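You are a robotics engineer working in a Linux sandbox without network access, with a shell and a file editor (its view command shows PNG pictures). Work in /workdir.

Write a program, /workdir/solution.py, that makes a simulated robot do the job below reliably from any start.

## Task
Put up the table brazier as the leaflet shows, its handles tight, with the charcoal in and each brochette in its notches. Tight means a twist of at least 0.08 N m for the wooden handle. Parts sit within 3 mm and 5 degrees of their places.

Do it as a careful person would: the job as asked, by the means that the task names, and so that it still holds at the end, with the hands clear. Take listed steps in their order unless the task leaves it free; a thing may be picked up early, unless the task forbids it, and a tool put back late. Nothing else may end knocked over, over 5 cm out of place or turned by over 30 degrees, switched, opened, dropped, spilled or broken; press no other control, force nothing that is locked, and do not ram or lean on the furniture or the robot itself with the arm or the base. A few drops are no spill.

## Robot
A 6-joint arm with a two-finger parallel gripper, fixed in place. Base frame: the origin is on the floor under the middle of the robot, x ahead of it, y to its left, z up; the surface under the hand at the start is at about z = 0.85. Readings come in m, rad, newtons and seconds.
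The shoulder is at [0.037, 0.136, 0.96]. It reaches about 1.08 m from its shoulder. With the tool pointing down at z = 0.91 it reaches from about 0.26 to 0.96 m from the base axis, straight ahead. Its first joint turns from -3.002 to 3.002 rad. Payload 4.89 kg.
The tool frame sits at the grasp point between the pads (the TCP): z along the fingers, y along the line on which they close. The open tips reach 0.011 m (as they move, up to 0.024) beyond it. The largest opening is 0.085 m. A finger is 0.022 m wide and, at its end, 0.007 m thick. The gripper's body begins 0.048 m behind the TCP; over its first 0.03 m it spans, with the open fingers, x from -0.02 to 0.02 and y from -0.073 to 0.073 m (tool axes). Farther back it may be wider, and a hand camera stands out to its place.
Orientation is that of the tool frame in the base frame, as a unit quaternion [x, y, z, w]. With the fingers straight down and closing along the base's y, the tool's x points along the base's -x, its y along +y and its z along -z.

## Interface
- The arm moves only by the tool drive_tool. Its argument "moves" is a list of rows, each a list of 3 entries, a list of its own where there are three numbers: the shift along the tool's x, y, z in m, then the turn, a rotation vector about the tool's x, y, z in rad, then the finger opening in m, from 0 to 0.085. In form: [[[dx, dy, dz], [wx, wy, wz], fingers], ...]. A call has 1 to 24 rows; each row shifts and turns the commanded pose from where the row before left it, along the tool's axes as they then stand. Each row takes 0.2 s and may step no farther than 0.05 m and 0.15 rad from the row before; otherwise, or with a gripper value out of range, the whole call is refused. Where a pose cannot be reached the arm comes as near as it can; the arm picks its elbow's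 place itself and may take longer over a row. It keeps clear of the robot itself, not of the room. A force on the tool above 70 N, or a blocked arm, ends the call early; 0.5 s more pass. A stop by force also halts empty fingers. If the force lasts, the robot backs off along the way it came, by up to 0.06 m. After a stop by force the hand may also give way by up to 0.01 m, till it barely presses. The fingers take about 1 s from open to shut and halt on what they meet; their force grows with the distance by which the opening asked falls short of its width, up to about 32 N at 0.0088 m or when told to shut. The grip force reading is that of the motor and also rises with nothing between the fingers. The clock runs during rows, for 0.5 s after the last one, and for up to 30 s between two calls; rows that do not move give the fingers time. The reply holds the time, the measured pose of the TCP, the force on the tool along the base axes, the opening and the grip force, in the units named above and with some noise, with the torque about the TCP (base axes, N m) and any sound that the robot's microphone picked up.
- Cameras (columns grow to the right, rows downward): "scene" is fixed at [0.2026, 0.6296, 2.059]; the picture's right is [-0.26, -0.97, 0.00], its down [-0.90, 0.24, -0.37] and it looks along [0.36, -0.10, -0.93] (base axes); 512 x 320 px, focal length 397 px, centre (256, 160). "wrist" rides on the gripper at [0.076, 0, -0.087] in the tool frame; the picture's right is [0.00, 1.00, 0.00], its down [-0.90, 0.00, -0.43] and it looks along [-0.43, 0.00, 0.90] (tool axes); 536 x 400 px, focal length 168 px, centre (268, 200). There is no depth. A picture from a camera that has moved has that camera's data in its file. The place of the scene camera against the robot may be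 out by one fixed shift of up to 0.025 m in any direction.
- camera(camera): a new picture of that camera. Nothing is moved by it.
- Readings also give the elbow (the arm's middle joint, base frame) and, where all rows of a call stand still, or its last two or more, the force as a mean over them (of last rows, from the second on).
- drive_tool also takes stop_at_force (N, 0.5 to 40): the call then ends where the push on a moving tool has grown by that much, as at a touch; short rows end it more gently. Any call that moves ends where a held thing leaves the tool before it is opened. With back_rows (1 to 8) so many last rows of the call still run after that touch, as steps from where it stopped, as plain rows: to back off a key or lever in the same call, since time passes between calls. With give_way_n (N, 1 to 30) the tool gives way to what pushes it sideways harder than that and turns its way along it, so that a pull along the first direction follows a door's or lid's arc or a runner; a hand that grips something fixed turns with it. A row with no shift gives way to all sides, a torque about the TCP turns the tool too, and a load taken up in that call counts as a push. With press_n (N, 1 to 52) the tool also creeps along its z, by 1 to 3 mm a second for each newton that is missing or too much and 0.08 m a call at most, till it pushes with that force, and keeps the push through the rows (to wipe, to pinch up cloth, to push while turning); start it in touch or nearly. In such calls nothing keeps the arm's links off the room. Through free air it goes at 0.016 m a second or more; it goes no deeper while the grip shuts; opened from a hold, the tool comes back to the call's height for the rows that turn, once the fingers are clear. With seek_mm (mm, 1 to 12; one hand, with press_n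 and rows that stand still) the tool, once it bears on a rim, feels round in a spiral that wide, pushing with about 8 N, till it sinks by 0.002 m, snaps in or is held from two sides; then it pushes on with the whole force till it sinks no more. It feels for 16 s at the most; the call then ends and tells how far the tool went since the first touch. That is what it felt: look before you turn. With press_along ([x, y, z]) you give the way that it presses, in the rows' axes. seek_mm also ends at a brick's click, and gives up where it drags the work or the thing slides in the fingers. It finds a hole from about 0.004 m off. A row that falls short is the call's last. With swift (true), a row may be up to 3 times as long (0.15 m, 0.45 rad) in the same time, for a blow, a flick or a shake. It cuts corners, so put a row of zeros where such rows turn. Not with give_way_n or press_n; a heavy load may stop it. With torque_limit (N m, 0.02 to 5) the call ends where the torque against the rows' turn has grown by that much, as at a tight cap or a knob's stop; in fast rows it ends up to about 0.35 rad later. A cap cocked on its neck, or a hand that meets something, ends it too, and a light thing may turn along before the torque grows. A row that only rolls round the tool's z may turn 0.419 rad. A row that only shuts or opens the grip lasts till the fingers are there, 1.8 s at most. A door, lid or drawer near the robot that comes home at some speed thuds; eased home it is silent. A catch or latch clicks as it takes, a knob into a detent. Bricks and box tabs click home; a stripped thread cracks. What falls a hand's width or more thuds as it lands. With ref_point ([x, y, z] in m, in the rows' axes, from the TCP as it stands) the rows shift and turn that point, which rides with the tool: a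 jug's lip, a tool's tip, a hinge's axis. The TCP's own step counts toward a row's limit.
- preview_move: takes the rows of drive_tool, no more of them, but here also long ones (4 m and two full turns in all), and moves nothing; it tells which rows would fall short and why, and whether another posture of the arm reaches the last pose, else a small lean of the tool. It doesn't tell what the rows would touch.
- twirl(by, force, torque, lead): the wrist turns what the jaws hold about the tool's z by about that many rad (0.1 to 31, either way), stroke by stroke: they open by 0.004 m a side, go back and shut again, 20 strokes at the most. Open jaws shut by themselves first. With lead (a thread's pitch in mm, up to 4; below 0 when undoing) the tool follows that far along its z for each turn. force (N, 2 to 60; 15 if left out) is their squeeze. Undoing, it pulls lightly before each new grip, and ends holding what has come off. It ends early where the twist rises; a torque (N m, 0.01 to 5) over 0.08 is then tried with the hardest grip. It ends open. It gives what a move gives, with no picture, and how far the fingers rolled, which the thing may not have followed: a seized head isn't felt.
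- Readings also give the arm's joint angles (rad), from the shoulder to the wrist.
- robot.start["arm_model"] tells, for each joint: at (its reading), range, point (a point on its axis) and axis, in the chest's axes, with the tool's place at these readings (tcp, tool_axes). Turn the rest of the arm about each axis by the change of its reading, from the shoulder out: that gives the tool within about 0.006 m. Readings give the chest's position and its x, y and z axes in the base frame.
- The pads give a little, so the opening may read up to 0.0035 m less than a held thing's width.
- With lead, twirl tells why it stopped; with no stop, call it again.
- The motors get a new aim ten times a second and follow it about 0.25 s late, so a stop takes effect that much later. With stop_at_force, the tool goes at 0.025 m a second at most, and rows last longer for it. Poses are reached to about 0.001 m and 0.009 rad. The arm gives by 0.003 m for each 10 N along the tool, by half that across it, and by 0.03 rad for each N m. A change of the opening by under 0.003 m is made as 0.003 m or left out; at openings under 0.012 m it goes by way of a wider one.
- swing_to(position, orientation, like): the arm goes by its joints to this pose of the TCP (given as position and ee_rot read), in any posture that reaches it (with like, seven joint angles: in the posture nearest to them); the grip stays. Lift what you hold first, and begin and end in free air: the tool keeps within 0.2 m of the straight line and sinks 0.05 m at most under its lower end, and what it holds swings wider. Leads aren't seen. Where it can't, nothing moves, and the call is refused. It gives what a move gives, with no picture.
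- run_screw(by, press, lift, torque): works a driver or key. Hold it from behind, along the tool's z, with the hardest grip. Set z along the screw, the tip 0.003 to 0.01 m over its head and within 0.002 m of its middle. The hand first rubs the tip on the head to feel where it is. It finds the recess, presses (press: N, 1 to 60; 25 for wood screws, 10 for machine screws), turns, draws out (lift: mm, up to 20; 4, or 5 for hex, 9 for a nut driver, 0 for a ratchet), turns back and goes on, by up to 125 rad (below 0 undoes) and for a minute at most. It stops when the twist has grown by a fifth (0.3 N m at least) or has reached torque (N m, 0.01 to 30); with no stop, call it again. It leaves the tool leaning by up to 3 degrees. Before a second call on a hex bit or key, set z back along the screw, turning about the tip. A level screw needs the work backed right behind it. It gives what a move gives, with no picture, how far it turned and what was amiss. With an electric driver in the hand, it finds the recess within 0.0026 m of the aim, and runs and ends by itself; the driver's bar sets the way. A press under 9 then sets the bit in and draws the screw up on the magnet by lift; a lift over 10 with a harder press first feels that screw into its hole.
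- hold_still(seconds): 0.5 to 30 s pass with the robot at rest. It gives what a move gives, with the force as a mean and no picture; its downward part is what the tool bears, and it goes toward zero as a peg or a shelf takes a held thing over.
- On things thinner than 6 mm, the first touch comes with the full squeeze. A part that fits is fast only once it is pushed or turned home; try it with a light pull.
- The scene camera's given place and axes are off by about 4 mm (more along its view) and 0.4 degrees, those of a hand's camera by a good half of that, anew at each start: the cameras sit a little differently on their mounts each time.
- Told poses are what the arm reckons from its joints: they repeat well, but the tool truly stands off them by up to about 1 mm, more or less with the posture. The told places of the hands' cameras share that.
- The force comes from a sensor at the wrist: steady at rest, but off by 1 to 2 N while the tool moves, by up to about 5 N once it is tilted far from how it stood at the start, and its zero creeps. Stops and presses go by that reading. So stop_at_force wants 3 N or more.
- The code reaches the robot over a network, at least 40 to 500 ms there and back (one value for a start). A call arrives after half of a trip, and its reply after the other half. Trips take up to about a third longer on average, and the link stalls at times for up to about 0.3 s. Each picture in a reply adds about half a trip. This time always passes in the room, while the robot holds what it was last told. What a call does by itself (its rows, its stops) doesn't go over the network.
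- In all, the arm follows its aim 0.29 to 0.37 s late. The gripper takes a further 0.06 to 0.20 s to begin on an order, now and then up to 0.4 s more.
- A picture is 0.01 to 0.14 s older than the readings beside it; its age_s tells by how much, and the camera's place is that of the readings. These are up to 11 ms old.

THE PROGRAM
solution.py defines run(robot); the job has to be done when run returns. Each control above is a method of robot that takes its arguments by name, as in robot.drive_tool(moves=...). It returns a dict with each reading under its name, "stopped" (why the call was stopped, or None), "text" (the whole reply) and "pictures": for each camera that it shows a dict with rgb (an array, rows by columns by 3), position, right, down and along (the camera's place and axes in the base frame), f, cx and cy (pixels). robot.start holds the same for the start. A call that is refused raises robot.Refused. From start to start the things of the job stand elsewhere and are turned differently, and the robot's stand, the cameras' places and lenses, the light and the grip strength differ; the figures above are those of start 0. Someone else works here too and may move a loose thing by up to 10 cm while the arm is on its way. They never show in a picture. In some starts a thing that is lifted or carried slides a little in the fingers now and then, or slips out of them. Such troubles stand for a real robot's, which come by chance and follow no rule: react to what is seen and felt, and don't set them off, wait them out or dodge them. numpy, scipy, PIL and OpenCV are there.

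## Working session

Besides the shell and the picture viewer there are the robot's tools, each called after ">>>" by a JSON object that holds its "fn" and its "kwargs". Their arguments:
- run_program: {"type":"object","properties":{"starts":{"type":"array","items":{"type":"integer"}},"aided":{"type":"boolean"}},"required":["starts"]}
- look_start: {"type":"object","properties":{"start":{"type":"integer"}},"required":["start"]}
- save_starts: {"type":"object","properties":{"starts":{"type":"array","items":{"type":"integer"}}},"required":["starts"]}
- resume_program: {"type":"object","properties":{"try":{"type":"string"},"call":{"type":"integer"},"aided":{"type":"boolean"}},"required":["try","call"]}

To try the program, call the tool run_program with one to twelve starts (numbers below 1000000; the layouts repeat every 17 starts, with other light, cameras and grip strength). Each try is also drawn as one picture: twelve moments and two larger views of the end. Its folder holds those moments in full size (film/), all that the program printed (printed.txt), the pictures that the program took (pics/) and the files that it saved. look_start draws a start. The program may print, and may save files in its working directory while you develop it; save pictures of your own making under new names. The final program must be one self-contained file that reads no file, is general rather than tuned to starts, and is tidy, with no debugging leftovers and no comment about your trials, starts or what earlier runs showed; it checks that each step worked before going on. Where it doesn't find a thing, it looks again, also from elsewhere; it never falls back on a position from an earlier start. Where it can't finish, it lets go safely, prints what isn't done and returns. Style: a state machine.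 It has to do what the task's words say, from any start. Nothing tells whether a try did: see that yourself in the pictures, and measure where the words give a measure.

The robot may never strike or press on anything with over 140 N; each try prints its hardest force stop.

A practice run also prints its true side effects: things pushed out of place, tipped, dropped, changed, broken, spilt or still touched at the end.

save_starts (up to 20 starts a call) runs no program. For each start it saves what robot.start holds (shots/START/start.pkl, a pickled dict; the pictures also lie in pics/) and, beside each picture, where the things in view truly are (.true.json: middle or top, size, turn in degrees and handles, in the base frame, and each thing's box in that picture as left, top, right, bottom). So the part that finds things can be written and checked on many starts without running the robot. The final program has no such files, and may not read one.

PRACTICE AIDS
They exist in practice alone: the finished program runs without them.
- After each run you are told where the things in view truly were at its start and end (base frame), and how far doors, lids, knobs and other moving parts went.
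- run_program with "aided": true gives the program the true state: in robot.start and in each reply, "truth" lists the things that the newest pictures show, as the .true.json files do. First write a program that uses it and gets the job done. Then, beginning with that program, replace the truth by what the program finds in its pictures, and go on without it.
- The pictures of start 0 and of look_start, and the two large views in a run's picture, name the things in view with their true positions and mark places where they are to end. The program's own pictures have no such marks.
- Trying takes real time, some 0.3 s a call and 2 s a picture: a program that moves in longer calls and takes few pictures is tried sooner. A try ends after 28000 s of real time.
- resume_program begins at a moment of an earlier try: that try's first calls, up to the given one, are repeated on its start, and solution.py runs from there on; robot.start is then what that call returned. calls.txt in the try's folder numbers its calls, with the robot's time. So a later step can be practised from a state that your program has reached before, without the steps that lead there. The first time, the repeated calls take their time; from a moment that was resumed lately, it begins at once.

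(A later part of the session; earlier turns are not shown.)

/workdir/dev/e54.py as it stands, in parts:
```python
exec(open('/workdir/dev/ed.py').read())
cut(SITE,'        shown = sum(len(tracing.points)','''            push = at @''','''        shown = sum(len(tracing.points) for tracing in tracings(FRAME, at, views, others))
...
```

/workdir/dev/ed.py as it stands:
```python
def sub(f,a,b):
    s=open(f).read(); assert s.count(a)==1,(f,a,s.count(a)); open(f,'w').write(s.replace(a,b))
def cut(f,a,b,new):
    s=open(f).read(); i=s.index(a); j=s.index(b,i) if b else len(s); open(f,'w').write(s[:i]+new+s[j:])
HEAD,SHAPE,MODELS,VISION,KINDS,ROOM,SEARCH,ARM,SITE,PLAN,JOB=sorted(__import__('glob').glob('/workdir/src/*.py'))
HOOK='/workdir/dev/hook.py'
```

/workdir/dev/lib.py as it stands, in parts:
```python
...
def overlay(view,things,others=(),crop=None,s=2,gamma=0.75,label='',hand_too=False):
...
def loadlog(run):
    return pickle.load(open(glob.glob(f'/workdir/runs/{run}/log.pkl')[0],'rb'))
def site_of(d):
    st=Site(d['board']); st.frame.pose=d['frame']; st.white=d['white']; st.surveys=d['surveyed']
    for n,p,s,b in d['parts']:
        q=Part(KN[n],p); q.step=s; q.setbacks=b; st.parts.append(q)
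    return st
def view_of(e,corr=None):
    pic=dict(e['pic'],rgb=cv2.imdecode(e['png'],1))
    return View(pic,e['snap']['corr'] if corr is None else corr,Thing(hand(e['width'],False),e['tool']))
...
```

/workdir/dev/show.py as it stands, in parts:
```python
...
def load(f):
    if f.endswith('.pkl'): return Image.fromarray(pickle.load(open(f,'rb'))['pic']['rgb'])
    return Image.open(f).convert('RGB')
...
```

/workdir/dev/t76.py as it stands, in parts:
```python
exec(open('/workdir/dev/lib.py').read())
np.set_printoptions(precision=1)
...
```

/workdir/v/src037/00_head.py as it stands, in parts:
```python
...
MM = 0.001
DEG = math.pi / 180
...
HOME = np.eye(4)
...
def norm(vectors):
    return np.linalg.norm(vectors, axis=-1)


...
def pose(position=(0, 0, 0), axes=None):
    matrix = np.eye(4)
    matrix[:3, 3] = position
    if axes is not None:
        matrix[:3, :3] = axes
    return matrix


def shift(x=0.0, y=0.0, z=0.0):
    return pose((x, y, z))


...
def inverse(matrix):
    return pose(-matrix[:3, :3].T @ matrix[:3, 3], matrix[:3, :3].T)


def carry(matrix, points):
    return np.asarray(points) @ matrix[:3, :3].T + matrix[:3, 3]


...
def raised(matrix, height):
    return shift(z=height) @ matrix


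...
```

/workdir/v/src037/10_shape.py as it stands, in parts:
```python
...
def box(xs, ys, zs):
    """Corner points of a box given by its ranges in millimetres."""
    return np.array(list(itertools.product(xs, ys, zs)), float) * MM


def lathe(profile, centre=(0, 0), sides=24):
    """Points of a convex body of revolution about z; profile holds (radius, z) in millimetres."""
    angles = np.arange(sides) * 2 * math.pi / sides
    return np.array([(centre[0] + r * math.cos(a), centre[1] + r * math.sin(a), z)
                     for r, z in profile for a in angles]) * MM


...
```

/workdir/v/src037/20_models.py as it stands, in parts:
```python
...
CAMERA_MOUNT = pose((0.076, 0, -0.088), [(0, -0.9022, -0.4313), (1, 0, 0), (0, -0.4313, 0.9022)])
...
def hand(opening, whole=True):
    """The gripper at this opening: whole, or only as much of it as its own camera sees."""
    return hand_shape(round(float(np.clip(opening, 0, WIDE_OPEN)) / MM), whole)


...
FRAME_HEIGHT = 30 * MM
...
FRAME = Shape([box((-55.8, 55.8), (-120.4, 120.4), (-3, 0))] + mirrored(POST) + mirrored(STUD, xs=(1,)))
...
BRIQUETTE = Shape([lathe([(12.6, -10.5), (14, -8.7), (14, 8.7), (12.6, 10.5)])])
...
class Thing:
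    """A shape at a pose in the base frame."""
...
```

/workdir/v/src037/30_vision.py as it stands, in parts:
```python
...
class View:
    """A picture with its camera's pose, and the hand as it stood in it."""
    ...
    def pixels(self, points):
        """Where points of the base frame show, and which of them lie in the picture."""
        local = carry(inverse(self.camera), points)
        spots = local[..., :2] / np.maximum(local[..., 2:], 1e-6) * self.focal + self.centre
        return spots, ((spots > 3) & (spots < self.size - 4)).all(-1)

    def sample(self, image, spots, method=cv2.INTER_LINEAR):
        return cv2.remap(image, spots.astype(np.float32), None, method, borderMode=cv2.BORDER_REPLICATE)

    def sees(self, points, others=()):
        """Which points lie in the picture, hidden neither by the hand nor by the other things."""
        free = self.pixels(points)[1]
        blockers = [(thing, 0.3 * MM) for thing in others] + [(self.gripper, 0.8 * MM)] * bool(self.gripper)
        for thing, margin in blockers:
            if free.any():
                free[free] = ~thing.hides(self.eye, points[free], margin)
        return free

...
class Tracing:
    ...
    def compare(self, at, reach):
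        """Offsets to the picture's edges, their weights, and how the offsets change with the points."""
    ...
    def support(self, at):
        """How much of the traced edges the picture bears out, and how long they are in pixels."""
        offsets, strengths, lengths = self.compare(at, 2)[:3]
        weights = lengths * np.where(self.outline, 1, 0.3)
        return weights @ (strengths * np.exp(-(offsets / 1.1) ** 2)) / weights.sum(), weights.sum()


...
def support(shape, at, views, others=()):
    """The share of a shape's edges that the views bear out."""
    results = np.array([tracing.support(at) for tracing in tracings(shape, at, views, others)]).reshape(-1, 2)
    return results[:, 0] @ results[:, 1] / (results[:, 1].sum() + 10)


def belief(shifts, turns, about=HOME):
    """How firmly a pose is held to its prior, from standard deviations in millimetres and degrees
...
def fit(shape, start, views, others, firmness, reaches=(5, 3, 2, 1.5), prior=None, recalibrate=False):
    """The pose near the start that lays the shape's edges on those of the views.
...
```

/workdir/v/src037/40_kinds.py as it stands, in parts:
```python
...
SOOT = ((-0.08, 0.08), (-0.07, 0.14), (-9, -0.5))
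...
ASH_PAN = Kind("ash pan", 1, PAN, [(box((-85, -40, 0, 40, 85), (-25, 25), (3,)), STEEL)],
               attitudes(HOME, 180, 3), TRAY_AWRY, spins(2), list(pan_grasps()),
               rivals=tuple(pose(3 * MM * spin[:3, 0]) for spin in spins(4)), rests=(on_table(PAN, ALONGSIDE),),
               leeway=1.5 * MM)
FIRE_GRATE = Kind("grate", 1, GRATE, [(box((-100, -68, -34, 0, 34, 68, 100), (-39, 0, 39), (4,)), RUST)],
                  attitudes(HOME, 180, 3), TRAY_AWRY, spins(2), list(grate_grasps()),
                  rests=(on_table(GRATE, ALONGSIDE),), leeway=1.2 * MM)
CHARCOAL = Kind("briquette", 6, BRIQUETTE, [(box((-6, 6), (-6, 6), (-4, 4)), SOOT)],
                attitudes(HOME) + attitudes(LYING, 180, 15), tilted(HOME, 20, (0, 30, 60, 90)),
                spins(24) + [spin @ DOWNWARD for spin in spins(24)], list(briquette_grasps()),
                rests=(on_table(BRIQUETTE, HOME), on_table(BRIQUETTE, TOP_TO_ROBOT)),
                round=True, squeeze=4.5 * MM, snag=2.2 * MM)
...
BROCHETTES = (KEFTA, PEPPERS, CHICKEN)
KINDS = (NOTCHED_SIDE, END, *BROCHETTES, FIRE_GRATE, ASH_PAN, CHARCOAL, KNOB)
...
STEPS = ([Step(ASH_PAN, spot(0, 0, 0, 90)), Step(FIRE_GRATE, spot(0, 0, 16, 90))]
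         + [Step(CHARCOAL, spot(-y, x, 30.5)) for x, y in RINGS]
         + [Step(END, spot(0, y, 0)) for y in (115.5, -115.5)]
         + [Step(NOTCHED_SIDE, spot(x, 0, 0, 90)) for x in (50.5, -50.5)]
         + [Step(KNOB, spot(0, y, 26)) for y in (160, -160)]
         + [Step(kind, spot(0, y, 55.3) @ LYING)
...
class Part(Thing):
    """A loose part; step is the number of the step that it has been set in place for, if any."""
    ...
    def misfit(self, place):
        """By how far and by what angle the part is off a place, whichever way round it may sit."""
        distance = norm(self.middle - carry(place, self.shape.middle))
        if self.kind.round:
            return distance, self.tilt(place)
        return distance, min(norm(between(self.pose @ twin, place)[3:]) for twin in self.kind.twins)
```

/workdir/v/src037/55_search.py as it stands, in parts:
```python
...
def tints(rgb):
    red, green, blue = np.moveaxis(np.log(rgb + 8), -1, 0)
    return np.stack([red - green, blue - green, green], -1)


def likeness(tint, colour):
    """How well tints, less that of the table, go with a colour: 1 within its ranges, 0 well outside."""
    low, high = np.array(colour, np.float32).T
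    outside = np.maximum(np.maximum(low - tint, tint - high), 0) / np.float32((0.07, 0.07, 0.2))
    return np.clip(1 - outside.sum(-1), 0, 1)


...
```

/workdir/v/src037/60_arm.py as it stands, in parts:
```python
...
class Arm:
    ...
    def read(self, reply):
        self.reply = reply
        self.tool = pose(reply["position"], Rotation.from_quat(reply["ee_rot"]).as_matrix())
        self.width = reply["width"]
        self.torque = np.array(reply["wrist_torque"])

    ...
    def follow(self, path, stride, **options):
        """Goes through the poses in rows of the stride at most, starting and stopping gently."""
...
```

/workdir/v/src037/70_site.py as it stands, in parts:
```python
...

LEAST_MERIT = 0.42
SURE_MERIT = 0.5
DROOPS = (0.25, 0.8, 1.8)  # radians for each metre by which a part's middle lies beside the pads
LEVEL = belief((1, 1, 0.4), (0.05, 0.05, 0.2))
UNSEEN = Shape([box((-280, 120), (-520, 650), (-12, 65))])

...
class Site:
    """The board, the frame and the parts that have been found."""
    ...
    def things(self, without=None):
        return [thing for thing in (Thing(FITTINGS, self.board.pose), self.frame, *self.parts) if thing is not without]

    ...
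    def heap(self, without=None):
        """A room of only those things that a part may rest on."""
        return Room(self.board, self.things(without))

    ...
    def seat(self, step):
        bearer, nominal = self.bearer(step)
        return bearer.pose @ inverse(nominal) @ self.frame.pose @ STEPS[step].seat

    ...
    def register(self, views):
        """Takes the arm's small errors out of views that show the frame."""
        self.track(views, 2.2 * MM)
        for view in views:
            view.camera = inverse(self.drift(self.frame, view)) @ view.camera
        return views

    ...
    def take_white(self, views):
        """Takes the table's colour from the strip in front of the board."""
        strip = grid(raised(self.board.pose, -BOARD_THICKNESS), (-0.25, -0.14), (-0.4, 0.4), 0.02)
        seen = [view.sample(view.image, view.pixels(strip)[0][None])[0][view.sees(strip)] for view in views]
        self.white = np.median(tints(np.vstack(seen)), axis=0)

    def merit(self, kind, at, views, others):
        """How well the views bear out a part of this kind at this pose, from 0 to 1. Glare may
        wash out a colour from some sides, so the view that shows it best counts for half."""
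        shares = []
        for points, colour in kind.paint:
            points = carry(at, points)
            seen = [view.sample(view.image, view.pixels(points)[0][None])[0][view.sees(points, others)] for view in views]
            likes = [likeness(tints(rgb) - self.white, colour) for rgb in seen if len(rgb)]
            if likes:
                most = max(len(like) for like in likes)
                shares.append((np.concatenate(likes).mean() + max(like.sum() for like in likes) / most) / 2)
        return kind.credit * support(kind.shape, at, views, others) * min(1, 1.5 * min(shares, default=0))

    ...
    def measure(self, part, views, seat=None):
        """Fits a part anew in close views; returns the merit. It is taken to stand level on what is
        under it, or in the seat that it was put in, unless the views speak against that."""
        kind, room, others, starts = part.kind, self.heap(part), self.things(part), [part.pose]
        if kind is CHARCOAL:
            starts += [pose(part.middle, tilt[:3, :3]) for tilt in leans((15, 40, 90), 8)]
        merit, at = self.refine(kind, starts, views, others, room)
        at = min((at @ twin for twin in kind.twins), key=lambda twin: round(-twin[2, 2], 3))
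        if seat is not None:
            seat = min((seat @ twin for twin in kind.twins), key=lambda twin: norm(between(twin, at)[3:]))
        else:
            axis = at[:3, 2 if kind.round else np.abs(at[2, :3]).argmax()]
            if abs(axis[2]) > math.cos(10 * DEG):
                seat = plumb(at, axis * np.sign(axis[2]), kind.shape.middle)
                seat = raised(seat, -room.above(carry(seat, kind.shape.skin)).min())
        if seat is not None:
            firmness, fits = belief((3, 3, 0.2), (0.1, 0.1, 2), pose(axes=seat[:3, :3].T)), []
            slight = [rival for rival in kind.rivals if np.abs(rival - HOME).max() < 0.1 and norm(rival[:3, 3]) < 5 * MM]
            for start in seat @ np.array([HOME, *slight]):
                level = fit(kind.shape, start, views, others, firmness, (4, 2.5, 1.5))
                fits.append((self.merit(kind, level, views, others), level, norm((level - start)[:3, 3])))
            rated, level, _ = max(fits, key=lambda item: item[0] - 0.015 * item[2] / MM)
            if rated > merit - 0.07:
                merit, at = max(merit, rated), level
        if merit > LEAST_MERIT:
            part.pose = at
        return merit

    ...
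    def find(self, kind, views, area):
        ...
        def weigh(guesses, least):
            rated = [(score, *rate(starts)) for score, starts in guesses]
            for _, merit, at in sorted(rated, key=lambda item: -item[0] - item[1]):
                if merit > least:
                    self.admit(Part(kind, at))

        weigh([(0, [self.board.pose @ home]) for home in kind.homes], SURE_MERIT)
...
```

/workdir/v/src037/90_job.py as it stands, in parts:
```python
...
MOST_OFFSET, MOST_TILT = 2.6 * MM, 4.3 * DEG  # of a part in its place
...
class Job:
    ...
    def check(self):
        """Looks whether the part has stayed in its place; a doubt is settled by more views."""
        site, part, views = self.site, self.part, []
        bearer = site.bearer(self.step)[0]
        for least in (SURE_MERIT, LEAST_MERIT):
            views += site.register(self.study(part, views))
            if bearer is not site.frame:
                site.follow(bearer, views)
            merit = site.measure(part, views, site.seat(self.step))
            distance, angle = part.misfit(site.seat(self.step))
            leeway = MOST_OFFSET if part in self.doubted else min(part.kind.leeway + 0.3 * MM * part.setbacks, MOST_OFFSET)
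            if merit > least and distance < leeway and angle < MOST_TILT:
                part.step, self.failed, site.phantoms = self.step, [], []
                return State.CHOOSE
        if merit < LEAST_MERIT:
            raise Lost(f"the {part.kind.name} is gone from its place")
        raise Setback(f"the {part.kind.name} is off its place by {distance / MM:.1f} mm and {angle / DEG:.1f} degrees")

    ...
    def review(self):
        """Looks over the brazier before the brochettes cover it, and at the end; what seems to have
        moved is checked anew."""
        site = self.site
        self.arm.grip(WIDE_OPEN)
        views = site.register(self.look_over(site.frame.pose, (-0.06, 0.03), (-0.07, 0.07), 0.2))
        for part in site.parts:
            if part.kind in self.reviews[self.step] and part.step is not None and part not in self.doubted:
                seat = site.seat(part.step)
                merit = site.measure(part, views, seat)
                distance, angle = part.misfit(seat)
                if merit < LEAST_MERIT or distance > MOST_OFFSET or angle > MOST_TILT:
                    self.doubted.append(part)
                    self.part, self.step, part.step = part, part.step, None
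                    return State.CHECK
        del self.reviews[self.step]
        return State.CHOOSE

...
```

View /workdir/runs/037_start92/film.png

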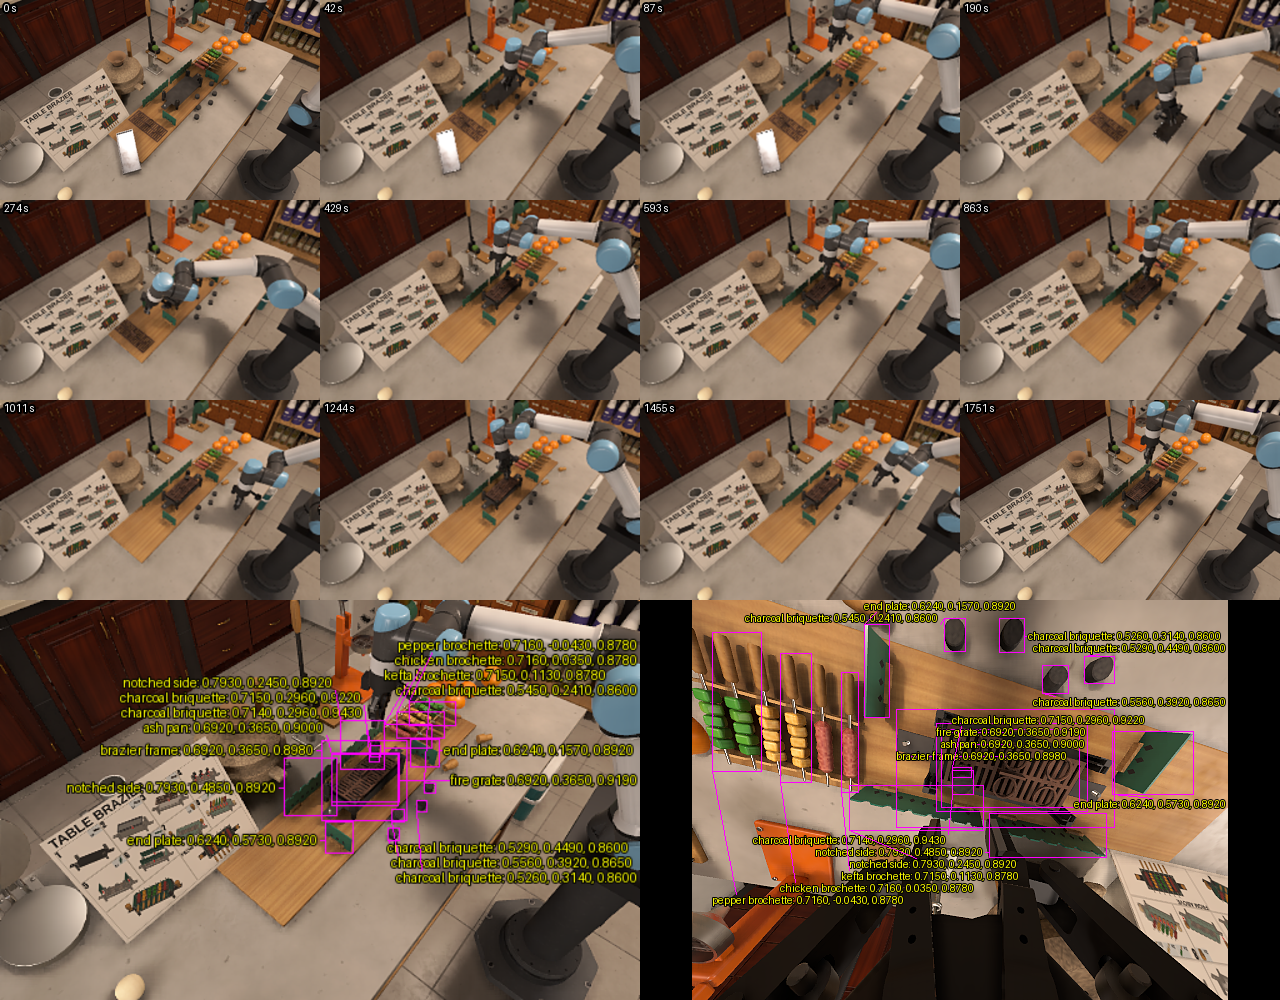

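```bash
cd /workdir && cat dev/lib.py | head -60; cat runs/037_start92/pics/171_wrist.json; python3 - <<'E'
from PIL import Image
import numpy as np
ims=[np.array(Image.open(f'/workdir/runs/037_start92/pics/{c:03d}_wrist.png').convert('RGB')) if __import__('os').path.exists(f'/workdir/runs/037_start92/pics/{c:03d}_wrist.png') else None for c in (171,173,176,178,208,210)]
print([i is not None for i in ims])
E
ls runs/037_start92/pics/*_wrist.png | sed 's/.*\///;s/_wrist.png//' | tr '\n' ' ' | head -c 600
```

```text
import glob,pickle,json,sys,time
for _f in sorted(glob.glob('/workdir/src/*.py')): exec(compile(open(_f).read(),_f,'exec'))
from PIL import Image, ImageDraw
np.set_printoptions(precision=4,suppress=True,linewidth=170)
def overlay(view,things,others=(),crop=None,s=2,gamma=0.75,label='',hand_too=False):
    I=Image.fromarray((255*(np.clip(view.image,0,255)/255.)**gamma).astype('u1'))
    crop=crop or (0,0,*I.size); I=I.crop(crop); I=I.resize((int(I.size[0]*s),int(I.size[1]*s)),Image.BICUBIC); d=ImageDraw.Draw(I)
    def dots(P,col):
        for u,w in (view.pixels(P)[0]+.5-crop[:2])*s: d.rectangle([u-.4,w-.4,u+.4,w+.4],fill=col)
    for t in things:
        tr=Tracing(t.shape,t.pose,view,[o for o in others if o is not t]); dots(carry(t.pose,tr.points),'cyan')
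    if hand_too:
        g=view.gripper; dots(carry(g.pose,g.shape.shown(carry(inverse(g.pose),view.eye))[0]),'yellow')
    d.text((3,3),label,fill='red'); return I
def cat(ims,cols,out='/workdir/v/o.png'):
    w=max(i.size[0] for i in ims);h=max(i.size[1] for i in ims)
    M=Image.new('RGB',(w*min(cols,len(ims)),h*((len(ims)+cols-1)//cols)))
    for k,i in enumerate(ims): M.paste(i,((k%cols)*w,(k//cols)*h))
    M.save(out)
def oldview(f,corr=HOME):
    d=pickle.load(open(f,'rb')); return View(d['pic'],corr,Thing(hand(d.get('width',0.085),False),pose(d['p'],d['R'])))
def truth_of(s):
    tr=json.load(open(glob.glob(f'/workdir/shots/{s}/pics/*scene.true.json')[0])); return tr if isinstance(tr,list) else tr['things']
def survey(s):
    d=pickle.load(open(f'/workdir/runs/009_start{s}/survey.pkl','rb'))
    vs=[View(v['pic'],HOME,Thing(hand(v['width'],False),v['tool'])) for v in d['views']]
    F=d['F'].copy(); dz=0.8922-F[2,3]; F[2,3]=0.8922; F[:3,:3]=np.eye(3)
    corr=inverse(CAMERA_MOUNT)@shift(z=-dz)@CAMERA_MOUNT
    for v in vs: v.camera=v.told@corr
    F=fit(FRAME,F,vs,(),belief((10,10,0.05),(0.02,0.02,3)),recalibrate=True)
    truth={}
    for v in d['views']:
        for t in v['truth']: truth[(t['name'],tuple(np.round(t['centre'],2)))]=t
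    return F,[v for v,w in zip(vs,d['views']) if w['tag']=='S'],[v for v,w in zip(vs,d['views']) if w['tag']=='C'],list(truth.values())
KN={k.name:k for k in KINDS}
def loadlog(run):
    return pickle.load(open(glob.glob(f'/workdir/runs/{run}/log.pkl')[0],'rb'))
def site_of(d):
    st=Site(d['board']); st.frame.pose=d['frame']; st.white=d['white']; st.surveys=d['surveyed']
    for n,p,s,b in d['parts']:
        q=Part(KN[n],p); q.step=s; q.setbacks=b; st.parts.append(q)
    return st
def view_of(e,corr=None):
    pic=dict(e['pic'],rgb=cv2.imdecode(e['png'],1))
    return View(pic,e['snap']['corr'] if corr is None else corr,Thing(hand(e['width'],False),e['tool']))
def looks(L,*states): return [e for e in L if e['kind']=='look' and (not states or e['state'] in states)]
def after(L,e): return next((x for x in L if x['kind']=='state' and x['call']>=e['call']),e)
[False, False, False, False, True, False]
000 004 006 009 012 015 017 021 032 034 037 039 042 044 047 049 052 054 058 061 066 072 077 089 092 095 102 107 116 118 121 124 127 129 132 134 138 142 144 146 149 151 153 158 162 168 177 179 182 186 190 195 198 206 208 211 213 217 219 221 223 226 228 231 235 237 246 248 250 253 256 258 260 262 265 267 270 275 277 289 291 293 296 300 302 304 306 308 310 313 315 319 321 323 325 329 331 337 339 349 351 354 358 362 364 367 369 372 375 379 383 388 396 404 412 421 424 435 438 441 448 452 460 469 477 486 489 497 499 502 507 511 518 526 534 544 547 554 556 560 565 568 577 586 593 599 601 609 611 614 cat: runs/037_start92/pics/171_wrist.json: No such file or directory
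```

```bash
cd /workdir && cat runs/037_start92/pics/208_wrist.json; echo; cat > dev/clean.py <<'E'
exec(open('/workdir/dev/lib.py').read())
def cleanviews(run,width=0.036):
    fs=sorted(glob.glob(f'/workdir/runs/{run}/pics/*.png'),key=lambda f:int(f.split('/')[-1].split('_')[0])); fs=[f for f in fs if '/000_' not in f]
    calls=[int(l.split()[0]) for l in open(f'/workdir/runs/{run}/calls.txt') if 'camera' in l]
    out={}
    for c,f in zip(calls,fs):
        if 'scene' in f: continue
        j=json.load(open(f.replace('.png','.json'))); j['rgb']=np.array(Image.open(f).convert('RGB')); out[c]=j
    return out
def mk(j,corr=HOME,width=0.036):
    v=View(j,corr); v.gripper=Thing(hand(width,False),v.told@inverse(CAMERA_MOUNT)); return v
def calibrated(P,F):
    ks=list(P)[:7]; vs=[mk(P[k],HOME,.085) for k in ks]
    F=fit(FRAME,F,vs,(),belief(10,(0.02,0.02,3)),recalibrate=True); rise=.892-F[2,3]
    for v in vs: v.camera=v.camera@inverse(CAMERA_MOUNT)@shift(z=-rise)@CAMERA_MOUNT
    F=fit(FRAME,raised(F,rise),vs,(),belief((10,10,.05),(.02,.02,3)),recalibrate=True)
    corr=inverse(vs[0].told)@vs[0].camera; st=Site(raised(F,-FRAME_HEIGHT)); st.surveys=1
    st.take_white([mk(P[k],corr,.085) for k in list(P)[7:17]])
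    return st,corr
E
python3 - <<'E'
exec(open('/workdir/dev/clean.py').read())
np.set_printoptions(precision=0)
P=cleanviews('037_start92'); st,corr=calibrated(P,shift(.692,.365,.892)); np.set_printoptions(precision=3);print(st.frame.pose[:3,3],st.white)
np.set_printoptions(precision=0)
print(' '.join(f"{c}:{((np.array(j['position'])-st.frame.pose[:3,3])*1e3).astype(int)}" for c,j in P.items() if 130<c<300))
E
```

```text
{"position": [0.751, 0.354, 1.0467], "right": [0.9646, -0.0336, -0.2614], "down": [0.146, -0.7579, 0.6359], "along": [-0.2195, -0.6515, -0.7262], "f": 168.0, "cx": 268.0, "cy": 200.0, "age_s": 0.047}
[0.692 0.365 0.892] [ 0.148 -0.143  5.127]
132:[-110  389   46] 137:[   1 -123  116] 145:[-22 -14 193] 147:[ -2  74 179] 150:[-75 -10 120] 153:[ -86 -100  102] 157:[-162  -29  124] 161:[-162  -29  109] 164:[-50 -87 162] 171:[  4 -78 169] 173:[ 58 -11 154] 176:[-53 -17 136] 178:[  83 -117  148] 181:[ -21 -207  190] 183:[-81  10 197] 185:[ 58  10 197] 187:[  58 -149  197] 189:[  4 -78 170] 191:[-53 -17 136] 194:[-50 -48 175] 198:[-49 -48 159] 200:[-49 -87 163] 208:[  5 -78 169] 210:[-53 -16 137] 212:[ 40  -3 154] 214:[109 -65 142] 217:[ -40 -172  199] 219:[-80  11 198] 221:[ 60  10 197] 223:[  59 -148  197] 225:[  2 -67 169] 227:[ 83 -19 148] 230:[-49 -49 175] 235:[-49 -49 159] 237:[-50 -88 163] 248:[  4 -78 170] 250:[-53 -16 136] 252:[ 39  -2 154] 255:[ 75 -96 157] 258:[ -40 -171  198] 260:[-81  12 197] 262:[ 58  12 197] 264:[  58 -148  197] 266:[  1 -68 169] 268:[  83 -117  147] 270:[  -9 -154  137] 272:[ 80 -32 154] 276:[-50 -49 176] 278:[  4 -79 170] 280:[ 58 -11 155] 282:[-36 -18 148] 285:[  84 -116  148] 287:[-53 -68 176] 293:[-52 -68 159] 295:[-49 -88 163]
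```

```bash
cd /workdir && cat > dev/t78.py <<'E'
exec(open('/workdir/dev/clean.py').read())
P=cleanviews('037_start92'); st,corr=calibrated(P,shift(.692,.365,.892))
for k,K in ((0,ASH_PAN),(1,FIRE_GRATE)):
    p=Part(K,st.frame.pose@STEPS[k].seat); p.step=k; st.parts.append(p)
b=Part(CHARCOAL,st.seat(2)); st.parts.append(b)
ims=[]
for cs in ((171,173,176,178),(208,210,212,214)):
    vs=st.register([mk(P[c],corr) for c in cs]); st.follow(st.parts[1],vs); b.pose=st.seat(2)
    print('merit',st.measure(b,vs,st.seat(2)),b.middle,'support',support(b.shape,b.pose,vs,st.things(b)),[round(support(b.shape,b.pose,[v],st.things(b)),2) for v in vs])
    for c,v in zip(cs,vs):
        pts=carry(b.pose,CHARCOAL.paint[0][0]); rgb=v.sample(v.image,v.pixels(pts)[0][None])[0]
        print(c,'plain %.1f grain %.1f'%(v.plain,v.grain),rgb.mean(0),(tints(rgb)-st.white).mean(0),likeness(tints(rgb)-st.white,SOOT).mean())
        u,w=v.pixels(b.middle)[0].astype(int)
        if len(ims)<8: ims+=[overlay(v,[],crop=(u-45,w-45,u+45,w+45),s=3.4,gamma=.55,label=str(c)),overlay(v,[b],st.things(b),crop=(u-45,w-45,u+45,w+45),s=3.4,gamma=.55)]
cat(ims[::2]+ims[1::2],4)
E
python3 dev/t78.py
```

```text
merit 0.41567708864095226 [0.7149 0.297  0.9228] support 0.39366929293703085 [np.float64(0.37), np.float64(0.29), np.float64(0.4), np.float64(0.43)]
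171 plain 14.3 grain 2.5 [35.0693 29.0202 24.6716] [ 0.0041  0.0178 -1.5179] 1.0
173 plain 12.9 grain 2.2 [51.0904 43.1132 38.4487] [-0.0022  0.0481 -1.1948] 1.0
176 plain 12.8 grain 2.2 [43.6976 37.6319 32.6575] [-0.0226  0.0234 -1.3248] 1.0
178 plain 14.2 grain 2.3 [60.6559 50.9589 45.5434] [ 0.0055  0.0453 -1.0768] 1.0
merit 0.42194993730687325 [0.715  0.296  0.9228] support 0.4167721780895172 [np.float64(0.36), np.float64(0.41), np.float64(0.48), np.float64(0.32)]
208 plain 13.9 grain 2.5 [33.3987 27.489  23.8164] [ 0.0064  0.0344 -1.559 ] 1.0
210 plain 13.6 grain 2.3 [47.5714 40.2113 35.7182] [ 0.0094  0.0431 -1.3072] 0.875
212 plain 14.7 grain 2.3 [57.5921 49.2436 43.8901] [-0.0121  0.0442 -1.0815] 1.0
214 plain 13.8 grain 2.4 [37.6321 31.9489 27.7649] [-0.01    0.0267 -1.4848] 1.0
```

View /workdir/v/o.png

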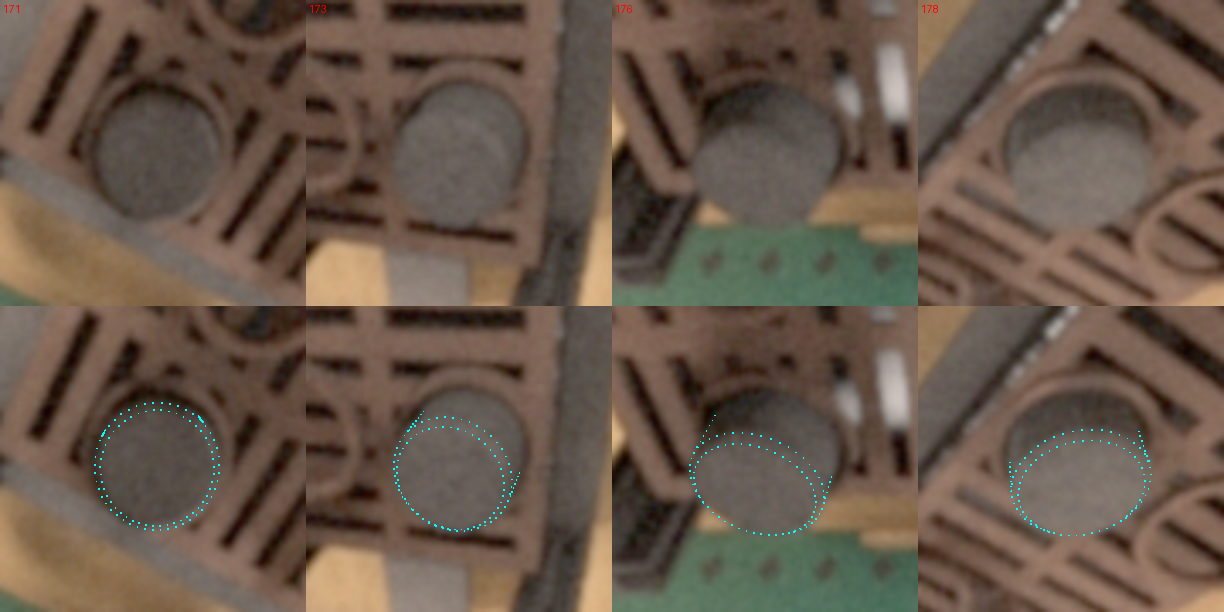

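```bash
cd /workdir && cat > dev/t79.py <<'E'
exec(open('/workdir/dev/lib.py').read())
# merits of seated parts at CHECK, and of the same seat before it was filled (views of the earlier check)
from multiprocessing import Pool
def one(run):
    L=loadlog(run); out=[]
    idx=[i for i,e in enumerate(L) if e['kind']=='state' and e['state']=='CHECK']
    for i in idx:
        es=[]
        for e in L[i+1:]:
            if e['kind']!='look': nxt=e; break
            es.append(e)
        if len(es)<2 or nxt['state']!='CHOOSE': continue
        d=nxt['snap']; st=site_of(d); p=st.parts[d['part']]; vs=[view_of(e) for e in es[:2]]
        vs=st.register(vs); step=p.step
        pos=st.merit(p.kind,p.pose,vs,st.things(p)); negs=[]
        for s in range(step+1,len(STEPS)):
            if STEPS[s].kind is p.kind or (STEPS[s].kind in BROCHETTES and p.kind in BROCHETTES and s==step+1):
                q=Part(STEPS[s].kind,st.seat(s))
                if norm(q.middle-p.middle)<0.085 and not any(norm(o.middle-q.middle)<0.025 for o in st.parts):
                    q2=Part(q.kind,q.pose); m=st.measure(q2,vs,q.pose); negs.append(m)
        out.append((run,p.kind.name,step,pos,negs))
    return out
if __name__=='__main__':
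    runs=[r.split('/')[-2] for g in sys.argv[1:] for r in sorted(glob.glob(f'/workdir/runs/{g}/log.pkl'))]
    with Pool(2) as pool: R=sum(pool.map(one,runs),[])
    pickle.dump(R,open('/workdir/v/t79.pkl','wb'))
    for k in KINDS:
        pos=[r[3] for r in R if r[1]==k.name]; neg=[m for r in R if r[1]==k.name for m in r[4]]
        print(k.name,len(pos),np.percentile(pos,(0,2,10,50)).round(2),'neg',len(neg),np.percentile(neg or [0],(50,90,98,100)).round(2))
E
time OMP_NUM_THREADS=1 timeout 550 python3 dev/t79.py '032_*' '031_*'
```

```text
notched side 42 [0.55 0.58 0.6  0.65] neg 0 [0. 0. 0. 0.]
end plate 46 [0.49 0.54 0.56 0.61] neg 0 [0. 0. 0. 0.]
kefta brochette 42 [0.67 0.69 0.7  0.76] neg 21 [0. 0. 0. 0.]
pepper brochette 42 [0.58 0.61 0.62 0.65] neg 42 [0. 0. 0. 0.]
chicken brochette 45 [0.35 0.4  0.54 0.66] neg 42 [0.   0.   0.02 0.07]
grate 24 [0.59 0.62 0.68 0.74] neg 0 [0. 0. 0. 0.]
ash pan 24 [0.67 0.67 0.7  0.81] neg 0 [0. 0. 0. 0.]
briquette 144 [0.45 0.47 0.55 0.64] neg 144 [0.18 0.47 0.53 0.58]
handle 42 [0.45 0.48 0.57 0.65] neg 0 [0. 0. 0. 0.]
real	2m22.505s
user	4m35.489s
sys	0m1.611s
```

```bash
cd /workdir && cat > dev/t80.py <<'E'
exec(open('/workdir/dev/lib.py').read())
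# briquette features: seated (pos) and empty seats (neg)
from multiprocessing import Pool
DENSE=np.array([(r*math.cos(a),r*math.sin(a),z) for z in (-5,0,5) for r,n in ((0,1),(4.5,5),(9,10)) for a in np.arange(n)*2*math.pi/n+z])*MM
def feats(st,at,vs,others):
    out=[support(BRIQUETTE,at,vs,others)]
    for pts in (CHARCOAL.paint[0][0],DENSE):
        pts=carry(at,pts); seen=[v.sample(v.image,v.pixels(pts)[0][None])[0][v.sees(pts,others)] for v in vs]; seen=[s for s in seen if len(s)]
        if not seen: return None
        likes=[likeness(tints(r)-st.white,SOOT) for r in seen]; most=max(map(len,likes))
        out.append((np.concatenate(likes).mean()+max(l.sum() for l in likes)/most)/2)
    out.append(np.mean([tints(r)[:,2].std() for r in seen])); out.append(np.mean([tints(r)[:,0].mean()-st.white[0] for r in seen]))
    return out
def one(run):
    L=loadlog(run); out=[]
    idx=[i for i,e in enumerate(L) if e['kind']=='state' and e['state']=='CHECK']
    for i in idx:
        es=[]
        for e in L[i+1:]:
            if e['kind']!='look': nxt=e; break
            es.append(e)
        if len(es)<2 or nxt['state']!='CHOOSE': continue
        d=nxt['snap']; st=site_of(d); p=st.parts[d['part']]
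        if p.kind is not CHARCOAL: continue
        vs=st.register([view_of(e) for e in es[:2]]); step=p.step
        out.append((run,es[0]['call'],1,0,0,*feats(st,p.pose,vs,st.things(p))))
        for s in range(step+1,8):
            q=Part(CHARCOAL,st.seat(s))
            if norm(q.middle-p.middle)<0.085 and not any(norm(o.middle-q.middle)<0.025 for o in st.parts):
                import builtins; g=globals(); old=g['LEAST_MERIT']; g['LEAST_MERIT']=0.0
                m=st.measure(q,vs,q.pose); g['LEAST_MERIT']=old
                f=feats(st,q.pose,vs,st.things())
                if f: out.append((run,es[0]['call'],0,q.misfit(st.seat(s))[0]*1e3,q.misfit(st.seat(s))[1]/DEG,*f))
    return out
if __name__=='__main__':
    runs=[r.split('/')[-2] for g in sys.argv[1:] for r in sorted(glob.glob(f'/workdir/runs/{g}/log.pkl'))]
    with Pool(2) as pool: R=sum(pool.map(one,runs),[])
    pickle.dump(R,open('/workdir/v/t80.pkl','wb'))
    A=np.array([r[2:] for r in R]); np.set_printoptions(precision=2)
    print('cols: off tilt support share dense std redness')
    for lab in (1,0): print(lab,(A[:,0]==lab).sum()); print(np.percentile(A[A[:,0]==lab][:,1:],(0,2,10,50,90,98,100),axis=0))
    N=A[A[:,0]==0]; print(N[np.argsort(-N[:,3]*np.minimum(1,1.5*N[:,4]))[:14],1:])
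E
time OMP_NUM_THREADS=1 timeout 550 python3 dev/t80.py '032_*' '031_*' '028_*'
```

```text
cols: off tilt support share dense std redness
1 215
[[ 0.    0.    0.45  0.7   0.76  0.04 -0.06]
 [ 0.    0.    0.47  0.93  0.92  0.06 -0.03]
 [ 0.    0.    0.53  0.97  0.97  0.08 -0.02]
 [ 0.    0.    0.64  1.    1.    0.14 -0.  ]
 [ 0.    0.    0.7   1.    1.    0.23  0.01]
 [ 0.    0.    0.73  1.    1.    0.26  0.02]
 [ 0.    0.    0.78  1.    1.    0.29  0.03]]
0 216
[[ 0.    0.    0.22  0.    0.    0.28  0.08]
 [ 0.    0.    0.28  0.    0.    0.36  0.17]
 [ 0.    0.    0.32  0.    0.    0.41  0.18]
 [ 1.69 28.94  0.43  0.29  0.14  0.53  0.22]
 [ 3.57 85.36  0.53  0.66  0.25  0.62  0.26]
 [ 5.17 89.42  0.56  0.73  0.3   0.67  0.27]
 [ 6.49 89.98  0.59  0.76  0.32  0.78  0.29]]
[[ 2.25 40.73  0.58  0.69  0.31  0.61  0.16]
 [ 3.29 12.78  0.57  0.71  0.3   0.54  0.18]
 [ 2.3  13.83  0.56  0.7   0.25  0.57  0.21]
 [ 1.61 31.32  0.55  0.69  0.22  0.61  0.19]
 [ 2.5  15.59  0.55  0.7   0.26  0.61  0.18]
 [ 2.61 39.28  0.54  0.75  0.24  0.49  0.21]
 [ 2.53  9.21  0.53  0.76  0.25  0.46  0.18]
 [ 3.29 13.76  0.57  0.61  0.29  0.64  0.19]
 [ 2.39 38.42  0.52  0.69  0.23  0.46  0.21]
 [ 2.37 38.3   0.55  0.62  0.23  0.6   0.21]
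 [ 2.26 38.31  0.55  0.62  0.25  0.48  0.19]
 [ 1.99 37.33  0.51  0.75  0.22  0.39  0.2 ]
 [ 0.98 38.37  0.51  0.7   0.26  0.52  0.18]
 [ 2.14 33.5   0.52  0.64  0.24  0.64  0.21]]
real	2m29.218s
user	4m25.306s
sys	0m1.705s
```

```bash
cd /workdir && cat > dev/t81.py <<'E'
exec(open('/workdir/dev/lib.py').read())
# all successful EXAMINE and CHECK looks: support, shares, shade
from multiprocessing import Pool
def feats(st,kind,at,vs,others):
    sh=[]
    for pts,col in kind.paint:
        pts=carry(at,pts); seen=[v.sample(v.image,v.pixels(pts)[0][None])[0][v.sees(pts,others)] for v in vs]; seen=[s for s in seen if len(s)]
        if not seen: sh.append((1,np.zeros(3))); continue
        likes=[likeness(tints(r)-st.white,col) for r in seen]; most=max(map(len,likes))
        sh.append(((np.concatenate(likes).mean()+max(l.sum() for l in likes)/most)/2,np.median(tints(np.vstack(seen))-st.white,axis=0)))
    return st.merit(kind,at,vs,others),support(kind.shape,at,vs,others),sh
def one(run):
    L=loadlog(run); out=[]
    for i,s in enumerate(L):
        if s['kind']!='state' or s['state'] not in ('CHECK','EXAMINE'): continue
        es=[]; nxt=None
        for e in L[i+1:]:
            if e['kind']!='look': nxt=e; break
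            es.append(e)
        if len(es)<2 or nxt is None or nxt['state'] not in ('CHOOSE','PICK','DRAG'): continue
        d=nxt['snap']; st=site_of(d); p=st.parts[d['part']]
        vs=[view_of(e) for e in (es if s['state']=='CHECK' else es[-2:])]
        if s['state']=='CHECK': vs=st.register(vs)
        out.append((run,es[0]['call'],s['state'],p.kind.name,len(es),*feats(st,p.kind,p.pose,vs,st.things(p))))
    return out
if __name__=='__main__':
    runs=[r.split('/')[-2] for g in sys.argv[1:] for r in sorted(glob.glob(f'/workdir/runs/{g}/log.pkl'))]
    with Pool(2) as pool: R=sum(pool.map(one,runs),[])
    pickle.dump(R,open('/workdir/v/t81.pkl','wb')); np.set_printoptions(precision=2)
    for k in KINDS:
        for S in ('EXAMINE','CHECK'):
            Q=sorted([r for r in R if r[3]==k.name and r[2]==S],key=lambda r:r[5])
            print(k.name,S,len(Q),'merit',np.percentile([r[5] for r in Q],(0,3,10,50)),'support',np.percentile([r[6] for r in Q],(0,3,10,50)))
            for r in Q[:3]:
                if r[5]<0.5: print('     ',r[0],r[1],r[4],'%.2f %.2f'%r[5:7],[('%.2f'%a,b) for a,b in r[7]])
E
time OMP_NUM_THREADS=1 timeout 570 python3 dev/t81.py '032_*' '031_*' '028_*' '026_*'
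```

```text
notched side EXAMINE 197 merit [0.39 0.6  0.63 0.68] support [0.49 0.75 0.79 0.85]
      031_start52 369 2 0.39 0.49 [('0.88', array([-0.48, -0.16, -1.06], dtype=float32))]
notched side CHECK 85 merit [0.55 0.57 0.59 0.65] support [0.69 0.71 0.73 0.81]
end plate EXAMINE 140 merit [0.44 0.59 0.63 0.69] support [0.55 0.74 0.79 0.86]
      031_start56 446 2 0.44 0.55 [('0.68', array([-0.04,  0.04, -0.45], dtype=float32))]
end plate CHECK 90 merit [0.49 0.53 0.55 0.61] support [0.62 0.66 0.69 0.77]
      032_start69 354 2 0.49 0.62 [('1.00', array([-0.59, -0.07, -1.02], dtype=float32))]
kefta brochette EXAMINE 100 merit [0.55 0.57 0.61 0.69] support [0.55 0.57 0.61 0.69]
kefta brochette CHECK 84 merit [0.67 0.68 0.7  0.76] support [0.67 0.68 0.7  0.76]
pepper brochette EXAMINE 103 merit [0.54 0.56 0.58 0.63] support [0.54 0.56 0.58 0.63]
pepper brochette CHECK 84 merit [0.57 0.58 0.61 0.65] support [0.57 0.58 0.61 0.65]
chicken brochette EXAMINE 108 merit [0.45 0.54 0.57 0.64] support [0.45 0.54 0.57 0.64]
      031_start67 691 2 0.45 0.45 [('0.80', array([ 0.19, -0.56, -0.16], dtype=float32)), ('1.00', array([ 0.24, -0.41, -0.41], dtype=float32))]
      032_start69 751 2 0.49 0.49 [('0.90', array([ 0.24, -0.62, -0.17], dtype=float32)), ('1.00', array([ 0.28, -0.41, -0.44], dtype=float32))]
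chicken brochette CHECK 87 merit [0.48 0.58 0.61 0.65] support [0.58 0.61 0.62 0.65]
      031_start67 955 2 0.48 0.62 [('0.51', array([ 0.19, -0.56, -0.09], dtype=float32)), ('1.00', array([ 0.28, -0.44, -0.67], dtype=float32))]
grate EXAMINE 59 merit [0.64 0.65 0.69 0.77] support [0.64 0.65 0.69 0.77]
grate CHECK 48 merit [0.59 0.62 0.64 0.75] support [0.59 0.62 0.64 0.75]
ash pan EXAMINE 94 merit [0.55 0.63 0.67 0.76] support [0.55 0.63 0.67 0.76]
ash pan CHECK 48 merit [0.67 0.68 0.75 0.81] support [0.67 0.68 0.75 0.81]
briquette EXAMINE 323 merit [0.45 0.67 0.73 0.81] support [0.45 0.67 0.73 0.81]
      026_start19 239 2 0.45 0.45 [('0.97', array([ 0.01,  0.  , -0.75], dtype=float32))]
briquette CHECK 289 merit [0.47 0.52 0.55 0.64] support [0.47 0.52 0.55 0.64]
      031_start60 333 4 0.47 0.47 [('0.98', array([ 0.  ,  0.03, -1.01], dtype=float32))]
      032_start69 117 2 0.49 0.49 [('1.00', array([-0.03,  0.07, -1.18], dtype=float32))]
      028_start39 208 4 0.49 0.49 [('0.99', array([-0.01,  0.03, -1.08], dtype=float32))]
handle EXAMINE 192 merit [0.5  0.6  0.67 0.78] support [0.5  0.6  0.67 0.78]
handle CHECK 84 merit [0.48 0.51 0.55 0.65] support [0.48 0.51 0.55 0.65]
      028_start50 506 2 0.48 0.48 [('0.95', array([ 0.26, -0.42, -0.31], dtype=float32))]
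      032_start69 628 2 0.49 0.49 [('0.91', array([ 0.27, -0.46, -0.42], dtype=float32))]
real	2m38.751s
user	4m58.083s
sys	0m4.311s
```

```bash
cd /workdir && cat dev/t74.py; grep -n "def lathe" -A8 src/10_shape.py; cat > /tmp/e.py <<'E'
exec(open('/workdir/dev/ed.py').read())
sub(KINDS,"[(box((-6, 6), (-6, 6), (-4, 4)), SOOT)]","[(lathe([(9, -5), (4.5, 0), (9, 5)], sides=9), SOOT)]")
sub(VISION,'''        """How much of the traced edges the picture bears out, and how long they are in pixels."""
        offsets, strengths, lengths = self.compare(at, 2)[:3]
''','''        """How much of the traced edges the picture bears out, and how long they are in pixels.
        Less contrast is asked for in dark places."""
        offsets, strengths, lengths = self.compare(at, 2)[:3]
        strengths = np.minimum(strengths * np.interp(self.view.colours(carry(at, self.points)).mean(1), (50, 90), (1.6, 1)), 1)
''')
sub(VISION,'''    def sees(self, points''','''    def colours(self, points):
        return self.sample(self.image, self.pixels(points)[0][None])[0]

    def sees(self, points''')
sub(SITE,"[view.sample(view.image, view.pixels(strip)[0][None])[0][view.sees(strip)] for view in views]","[view.colours(strip)[view.sees(strip)] for view in views]")
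sub(SITE,"[view.sample(view.image, view.pixels(points)[0][None])[0][view.sees(points, others)] for view in views]","[view.colours(points)[view.sees(points, others)] for view in views]")
sub(SITE,'''LEAST_MERIT = 0.42
SURE_MERIT = 0.5
''','''SURE_MERIT = 0.5
LEAST_MERIT = 0.42
PLACED_MERIT = 0.33  # is enough for a part that has been put where it seems to be
''')
sub(SITE,'''        if merit > LEAST_MERIT:
            part.pose = at
        return merit''','''        if merit > least:
            part.pose = at
        return merit''')
sub(SITE,'''self.heap(part), self.things(part), [part.pose]
''','''self.heap(part), self.things(part), [part.pose]
        least = LEAST_MERIT if seat is None else PLACED_MERIT
''')
sub(JOB,"for least in (SURE_MERIT, LEAST_MERIT):","for least in (SURE_MERIT, PLACED_MERIT):")
sub(JOB,'''        if merit < LEAST_MERIT:
            raise Lost''','''        if merit < PLACED_MERIT:
            raise Lost''')
sub(JOB,"if merit < LEAST_MERIT or distance > MOST_OFFSET","if merit < PLACED_MERIT or distance > MOST_OFFSET")
E
python3 /tmp/e.py && python3 dev/t78.py | grep merit
```

```text
exec(open('/workdir/dev/t45.py').read().split("if __name__")[0])
# first survey: all rated candidates for the kinds named
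from multiprocessing import Pool
def one(run):
    L=loadlog(run); e,E,nx=next(episodes(L,'SURVEY')); old=site_of(nx['snap']); B=inverse(old.board.pose); vs=[view_of(x) for x in E]; txt=run
    for kind in (CHARCOAL,KNOB):
        st=site_of(nx['snap']); st.parts=[p for p in st.parts if KINDS.index(p.kind)<KINDS.index(kind)]; n0=len(st.parts)
        st.find(kind,vs,grid(st.board.pose,(-0.36,0.24),(-0.62,0.68),4*MM)); txt+=' | %d'%(len(st.parts)-n0)
        for p in st.parts[n0:]:
            if not any(norm(p.middle-q.middle)<.012 for q in old.parts if q.kind is kind): txt+=' NEW %s'%(carry(B,p.middle)*1e3).astype(int)
    return txt
if __name__=='__main__':
    runs=[os.path.basename(r) for g in sys.argv[1:] for r in sorted(glob.glob('/workdir/runs/'+g))]
    for r in Pool(2).imap(one,runs): print(r,flush=True)
10:def lathe(profile, centre=(0, 0), sides=24):
11-    """Points of a convex body of revolution about z; profile holds (radius, z) in millimetres."""
12-    angles = np.arange(sides) * 2 * math.pi / sides
13-    return np.array([(centre[0] + r * math.cos(a), centre[1] + r * math.sin(a), z)
14-                     for r, z in profile for a in angles]) * MM
15-
16-
17-def hull(*solids):
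18-    return np.vstack(solids)
merit 0.5115646855321263 [0.7148 0.2968 0.9229] support 0.5004917445563516 [np.float64(0.46), np.float64(0.4), np.float64(0.5), np.float64(0.55)]
merit 0.519102010383509 [0.715  0.296  0.9228] support 0.5166750185386539 [np.float64(0.46), np.float64(0.5), np.float64(0.56), np.float64(0.44)]
```

```bash
cd /workdir && python3 - <<'E'
exec(open('/workdir/dev/ed.py').read())
sub(JOB,"if merit < PLACED_MERIT or distance > MOST_OFFSET","if merit < LEAST_MERIT or distance > MOST_OFFSET")
E
sed -i "s/old=g\['LEAST_MERIT'\]; g\['LEAST_MERIT'\]=0.0/old=g['PLACED_MERIT']; g['PLACED_MERIT']=0.0/; s/g\['LEAST_MERIT'\]=old/g['PLACED_MERIT']=old/" dev/t80.py
time OMP_NUM_THREADS=1 timeout 550 python3 dev/t80.py '032_*' '031_*' '028_*' | head -24
```

```text
cols: off tilt support share dense std redness
1 215
[[ 0.    0.    0.52  0.79  0.76  0.04 -0.06]
 [ 0.    0.    0.55  0.94  0.92  0.06 -0.03]
 [ 0.    0.    0.6   0.98  0.97  0.08 -0.02]
 [ 0.    0.    0.69  1.    1.    0.14 -0.  ]
 [ 0.    0.    0.74  1.    1.    0.23  0.01]
 [ 0.    0.    0.77  1.    1.    0.26  0.02]
 [ 0.    0.    0.81  1.    1.    0.29  0.03]]
0 216
[[ 0.    0.    0.27  0.    0.    0.35  0.15]
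 [ 0.    0.    0.29  0.    0.    0.38  0.16]
 [ 0.13  0.    0.32  0.    0.    0.42  0.18]
 [ 0.97  0.    0.44  0.18  0.14  0.53  0.22]
 [ 3.05 42.34  0.56  0.3   0.27  0.62  0.26]
 [ 4.46 88.    0.59  0.37  0.33  0.7   0.27]
 [ 8.52 89.71  0.61  0.44  0.41  0.76  0.29]]
[[ 2.25 40.73  0.61  0.39  0.31  0.61  0.16]
 [ 3.33 47.5   0.55  0.42  0.34  0.41  0.18]
 [ 2.16 41.42  0.61  0.37  0.32  0.59  0.17]
 [ 1.68 38.67  0.49  0.44  0.29  0.62  0.15]
 [ 2.28 39.29  0.53  0.37  0.27  0.35  0.2 ]
 [ 1.09 41.18  0.52  0.38  0.29  0.53  0.19]
 [ 0.91 39.84  0.57  0.34  0.25  0.59  0.23]
real	2m42.816s
user	4m54.784s
sys	0m1.474s
```

```bash
cd /workdir && time OMP_NUM_THREADS=1 timeout 570 python3 dev/t74.py '032_*' '031_*' '028_*' | paste - - -
```

```text
032_start68 | 6 | 2	032_start69 | 5 | 2	032_start71 | 6 | 2
032_start72 | 6 | 2	032_start73 | 6 | 2	032_start75 | 6 | 2
032_start76 | 6 | 2	032_start78 | 6 | 2	032_start80 | 6 | 2
032_start81 | 6 | 2	032_start82 | 6 | 2	032_start83 | 6 | 2
031_start52 | 6 | 2	031_start53 | 6 | 2	031_start55 | 6 | 2
031_start56 | 6 | 2	031_start57 | 6 | 2	031_start59 | 6 | 2
031_start60 | 6 | 2 NEW [-102 -263   15]	031_start62 | 6 | 2	031_start63 | 6 | 2
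031_start64 | 6 | 2	031_start65 | 6 | 2	031_start67 | 6 | 2
028_start34 | 6 | 2	028_start35 | 6 | 2	028_start37 | 6 | 2
028_start39 | 6 | 2	028_start40 | 6 | 2	028_start41 | 6 | 2
028_start43 | 6 | 2	028_start44 | 6 | 2	028_start46 | 6 | 2
028_start48 | 6 | 2	028_start49 | 6 | 2	028_start50 | 6 | 2
real	3m1.451s
user	5m47.570s
sys	0m2.046s
```

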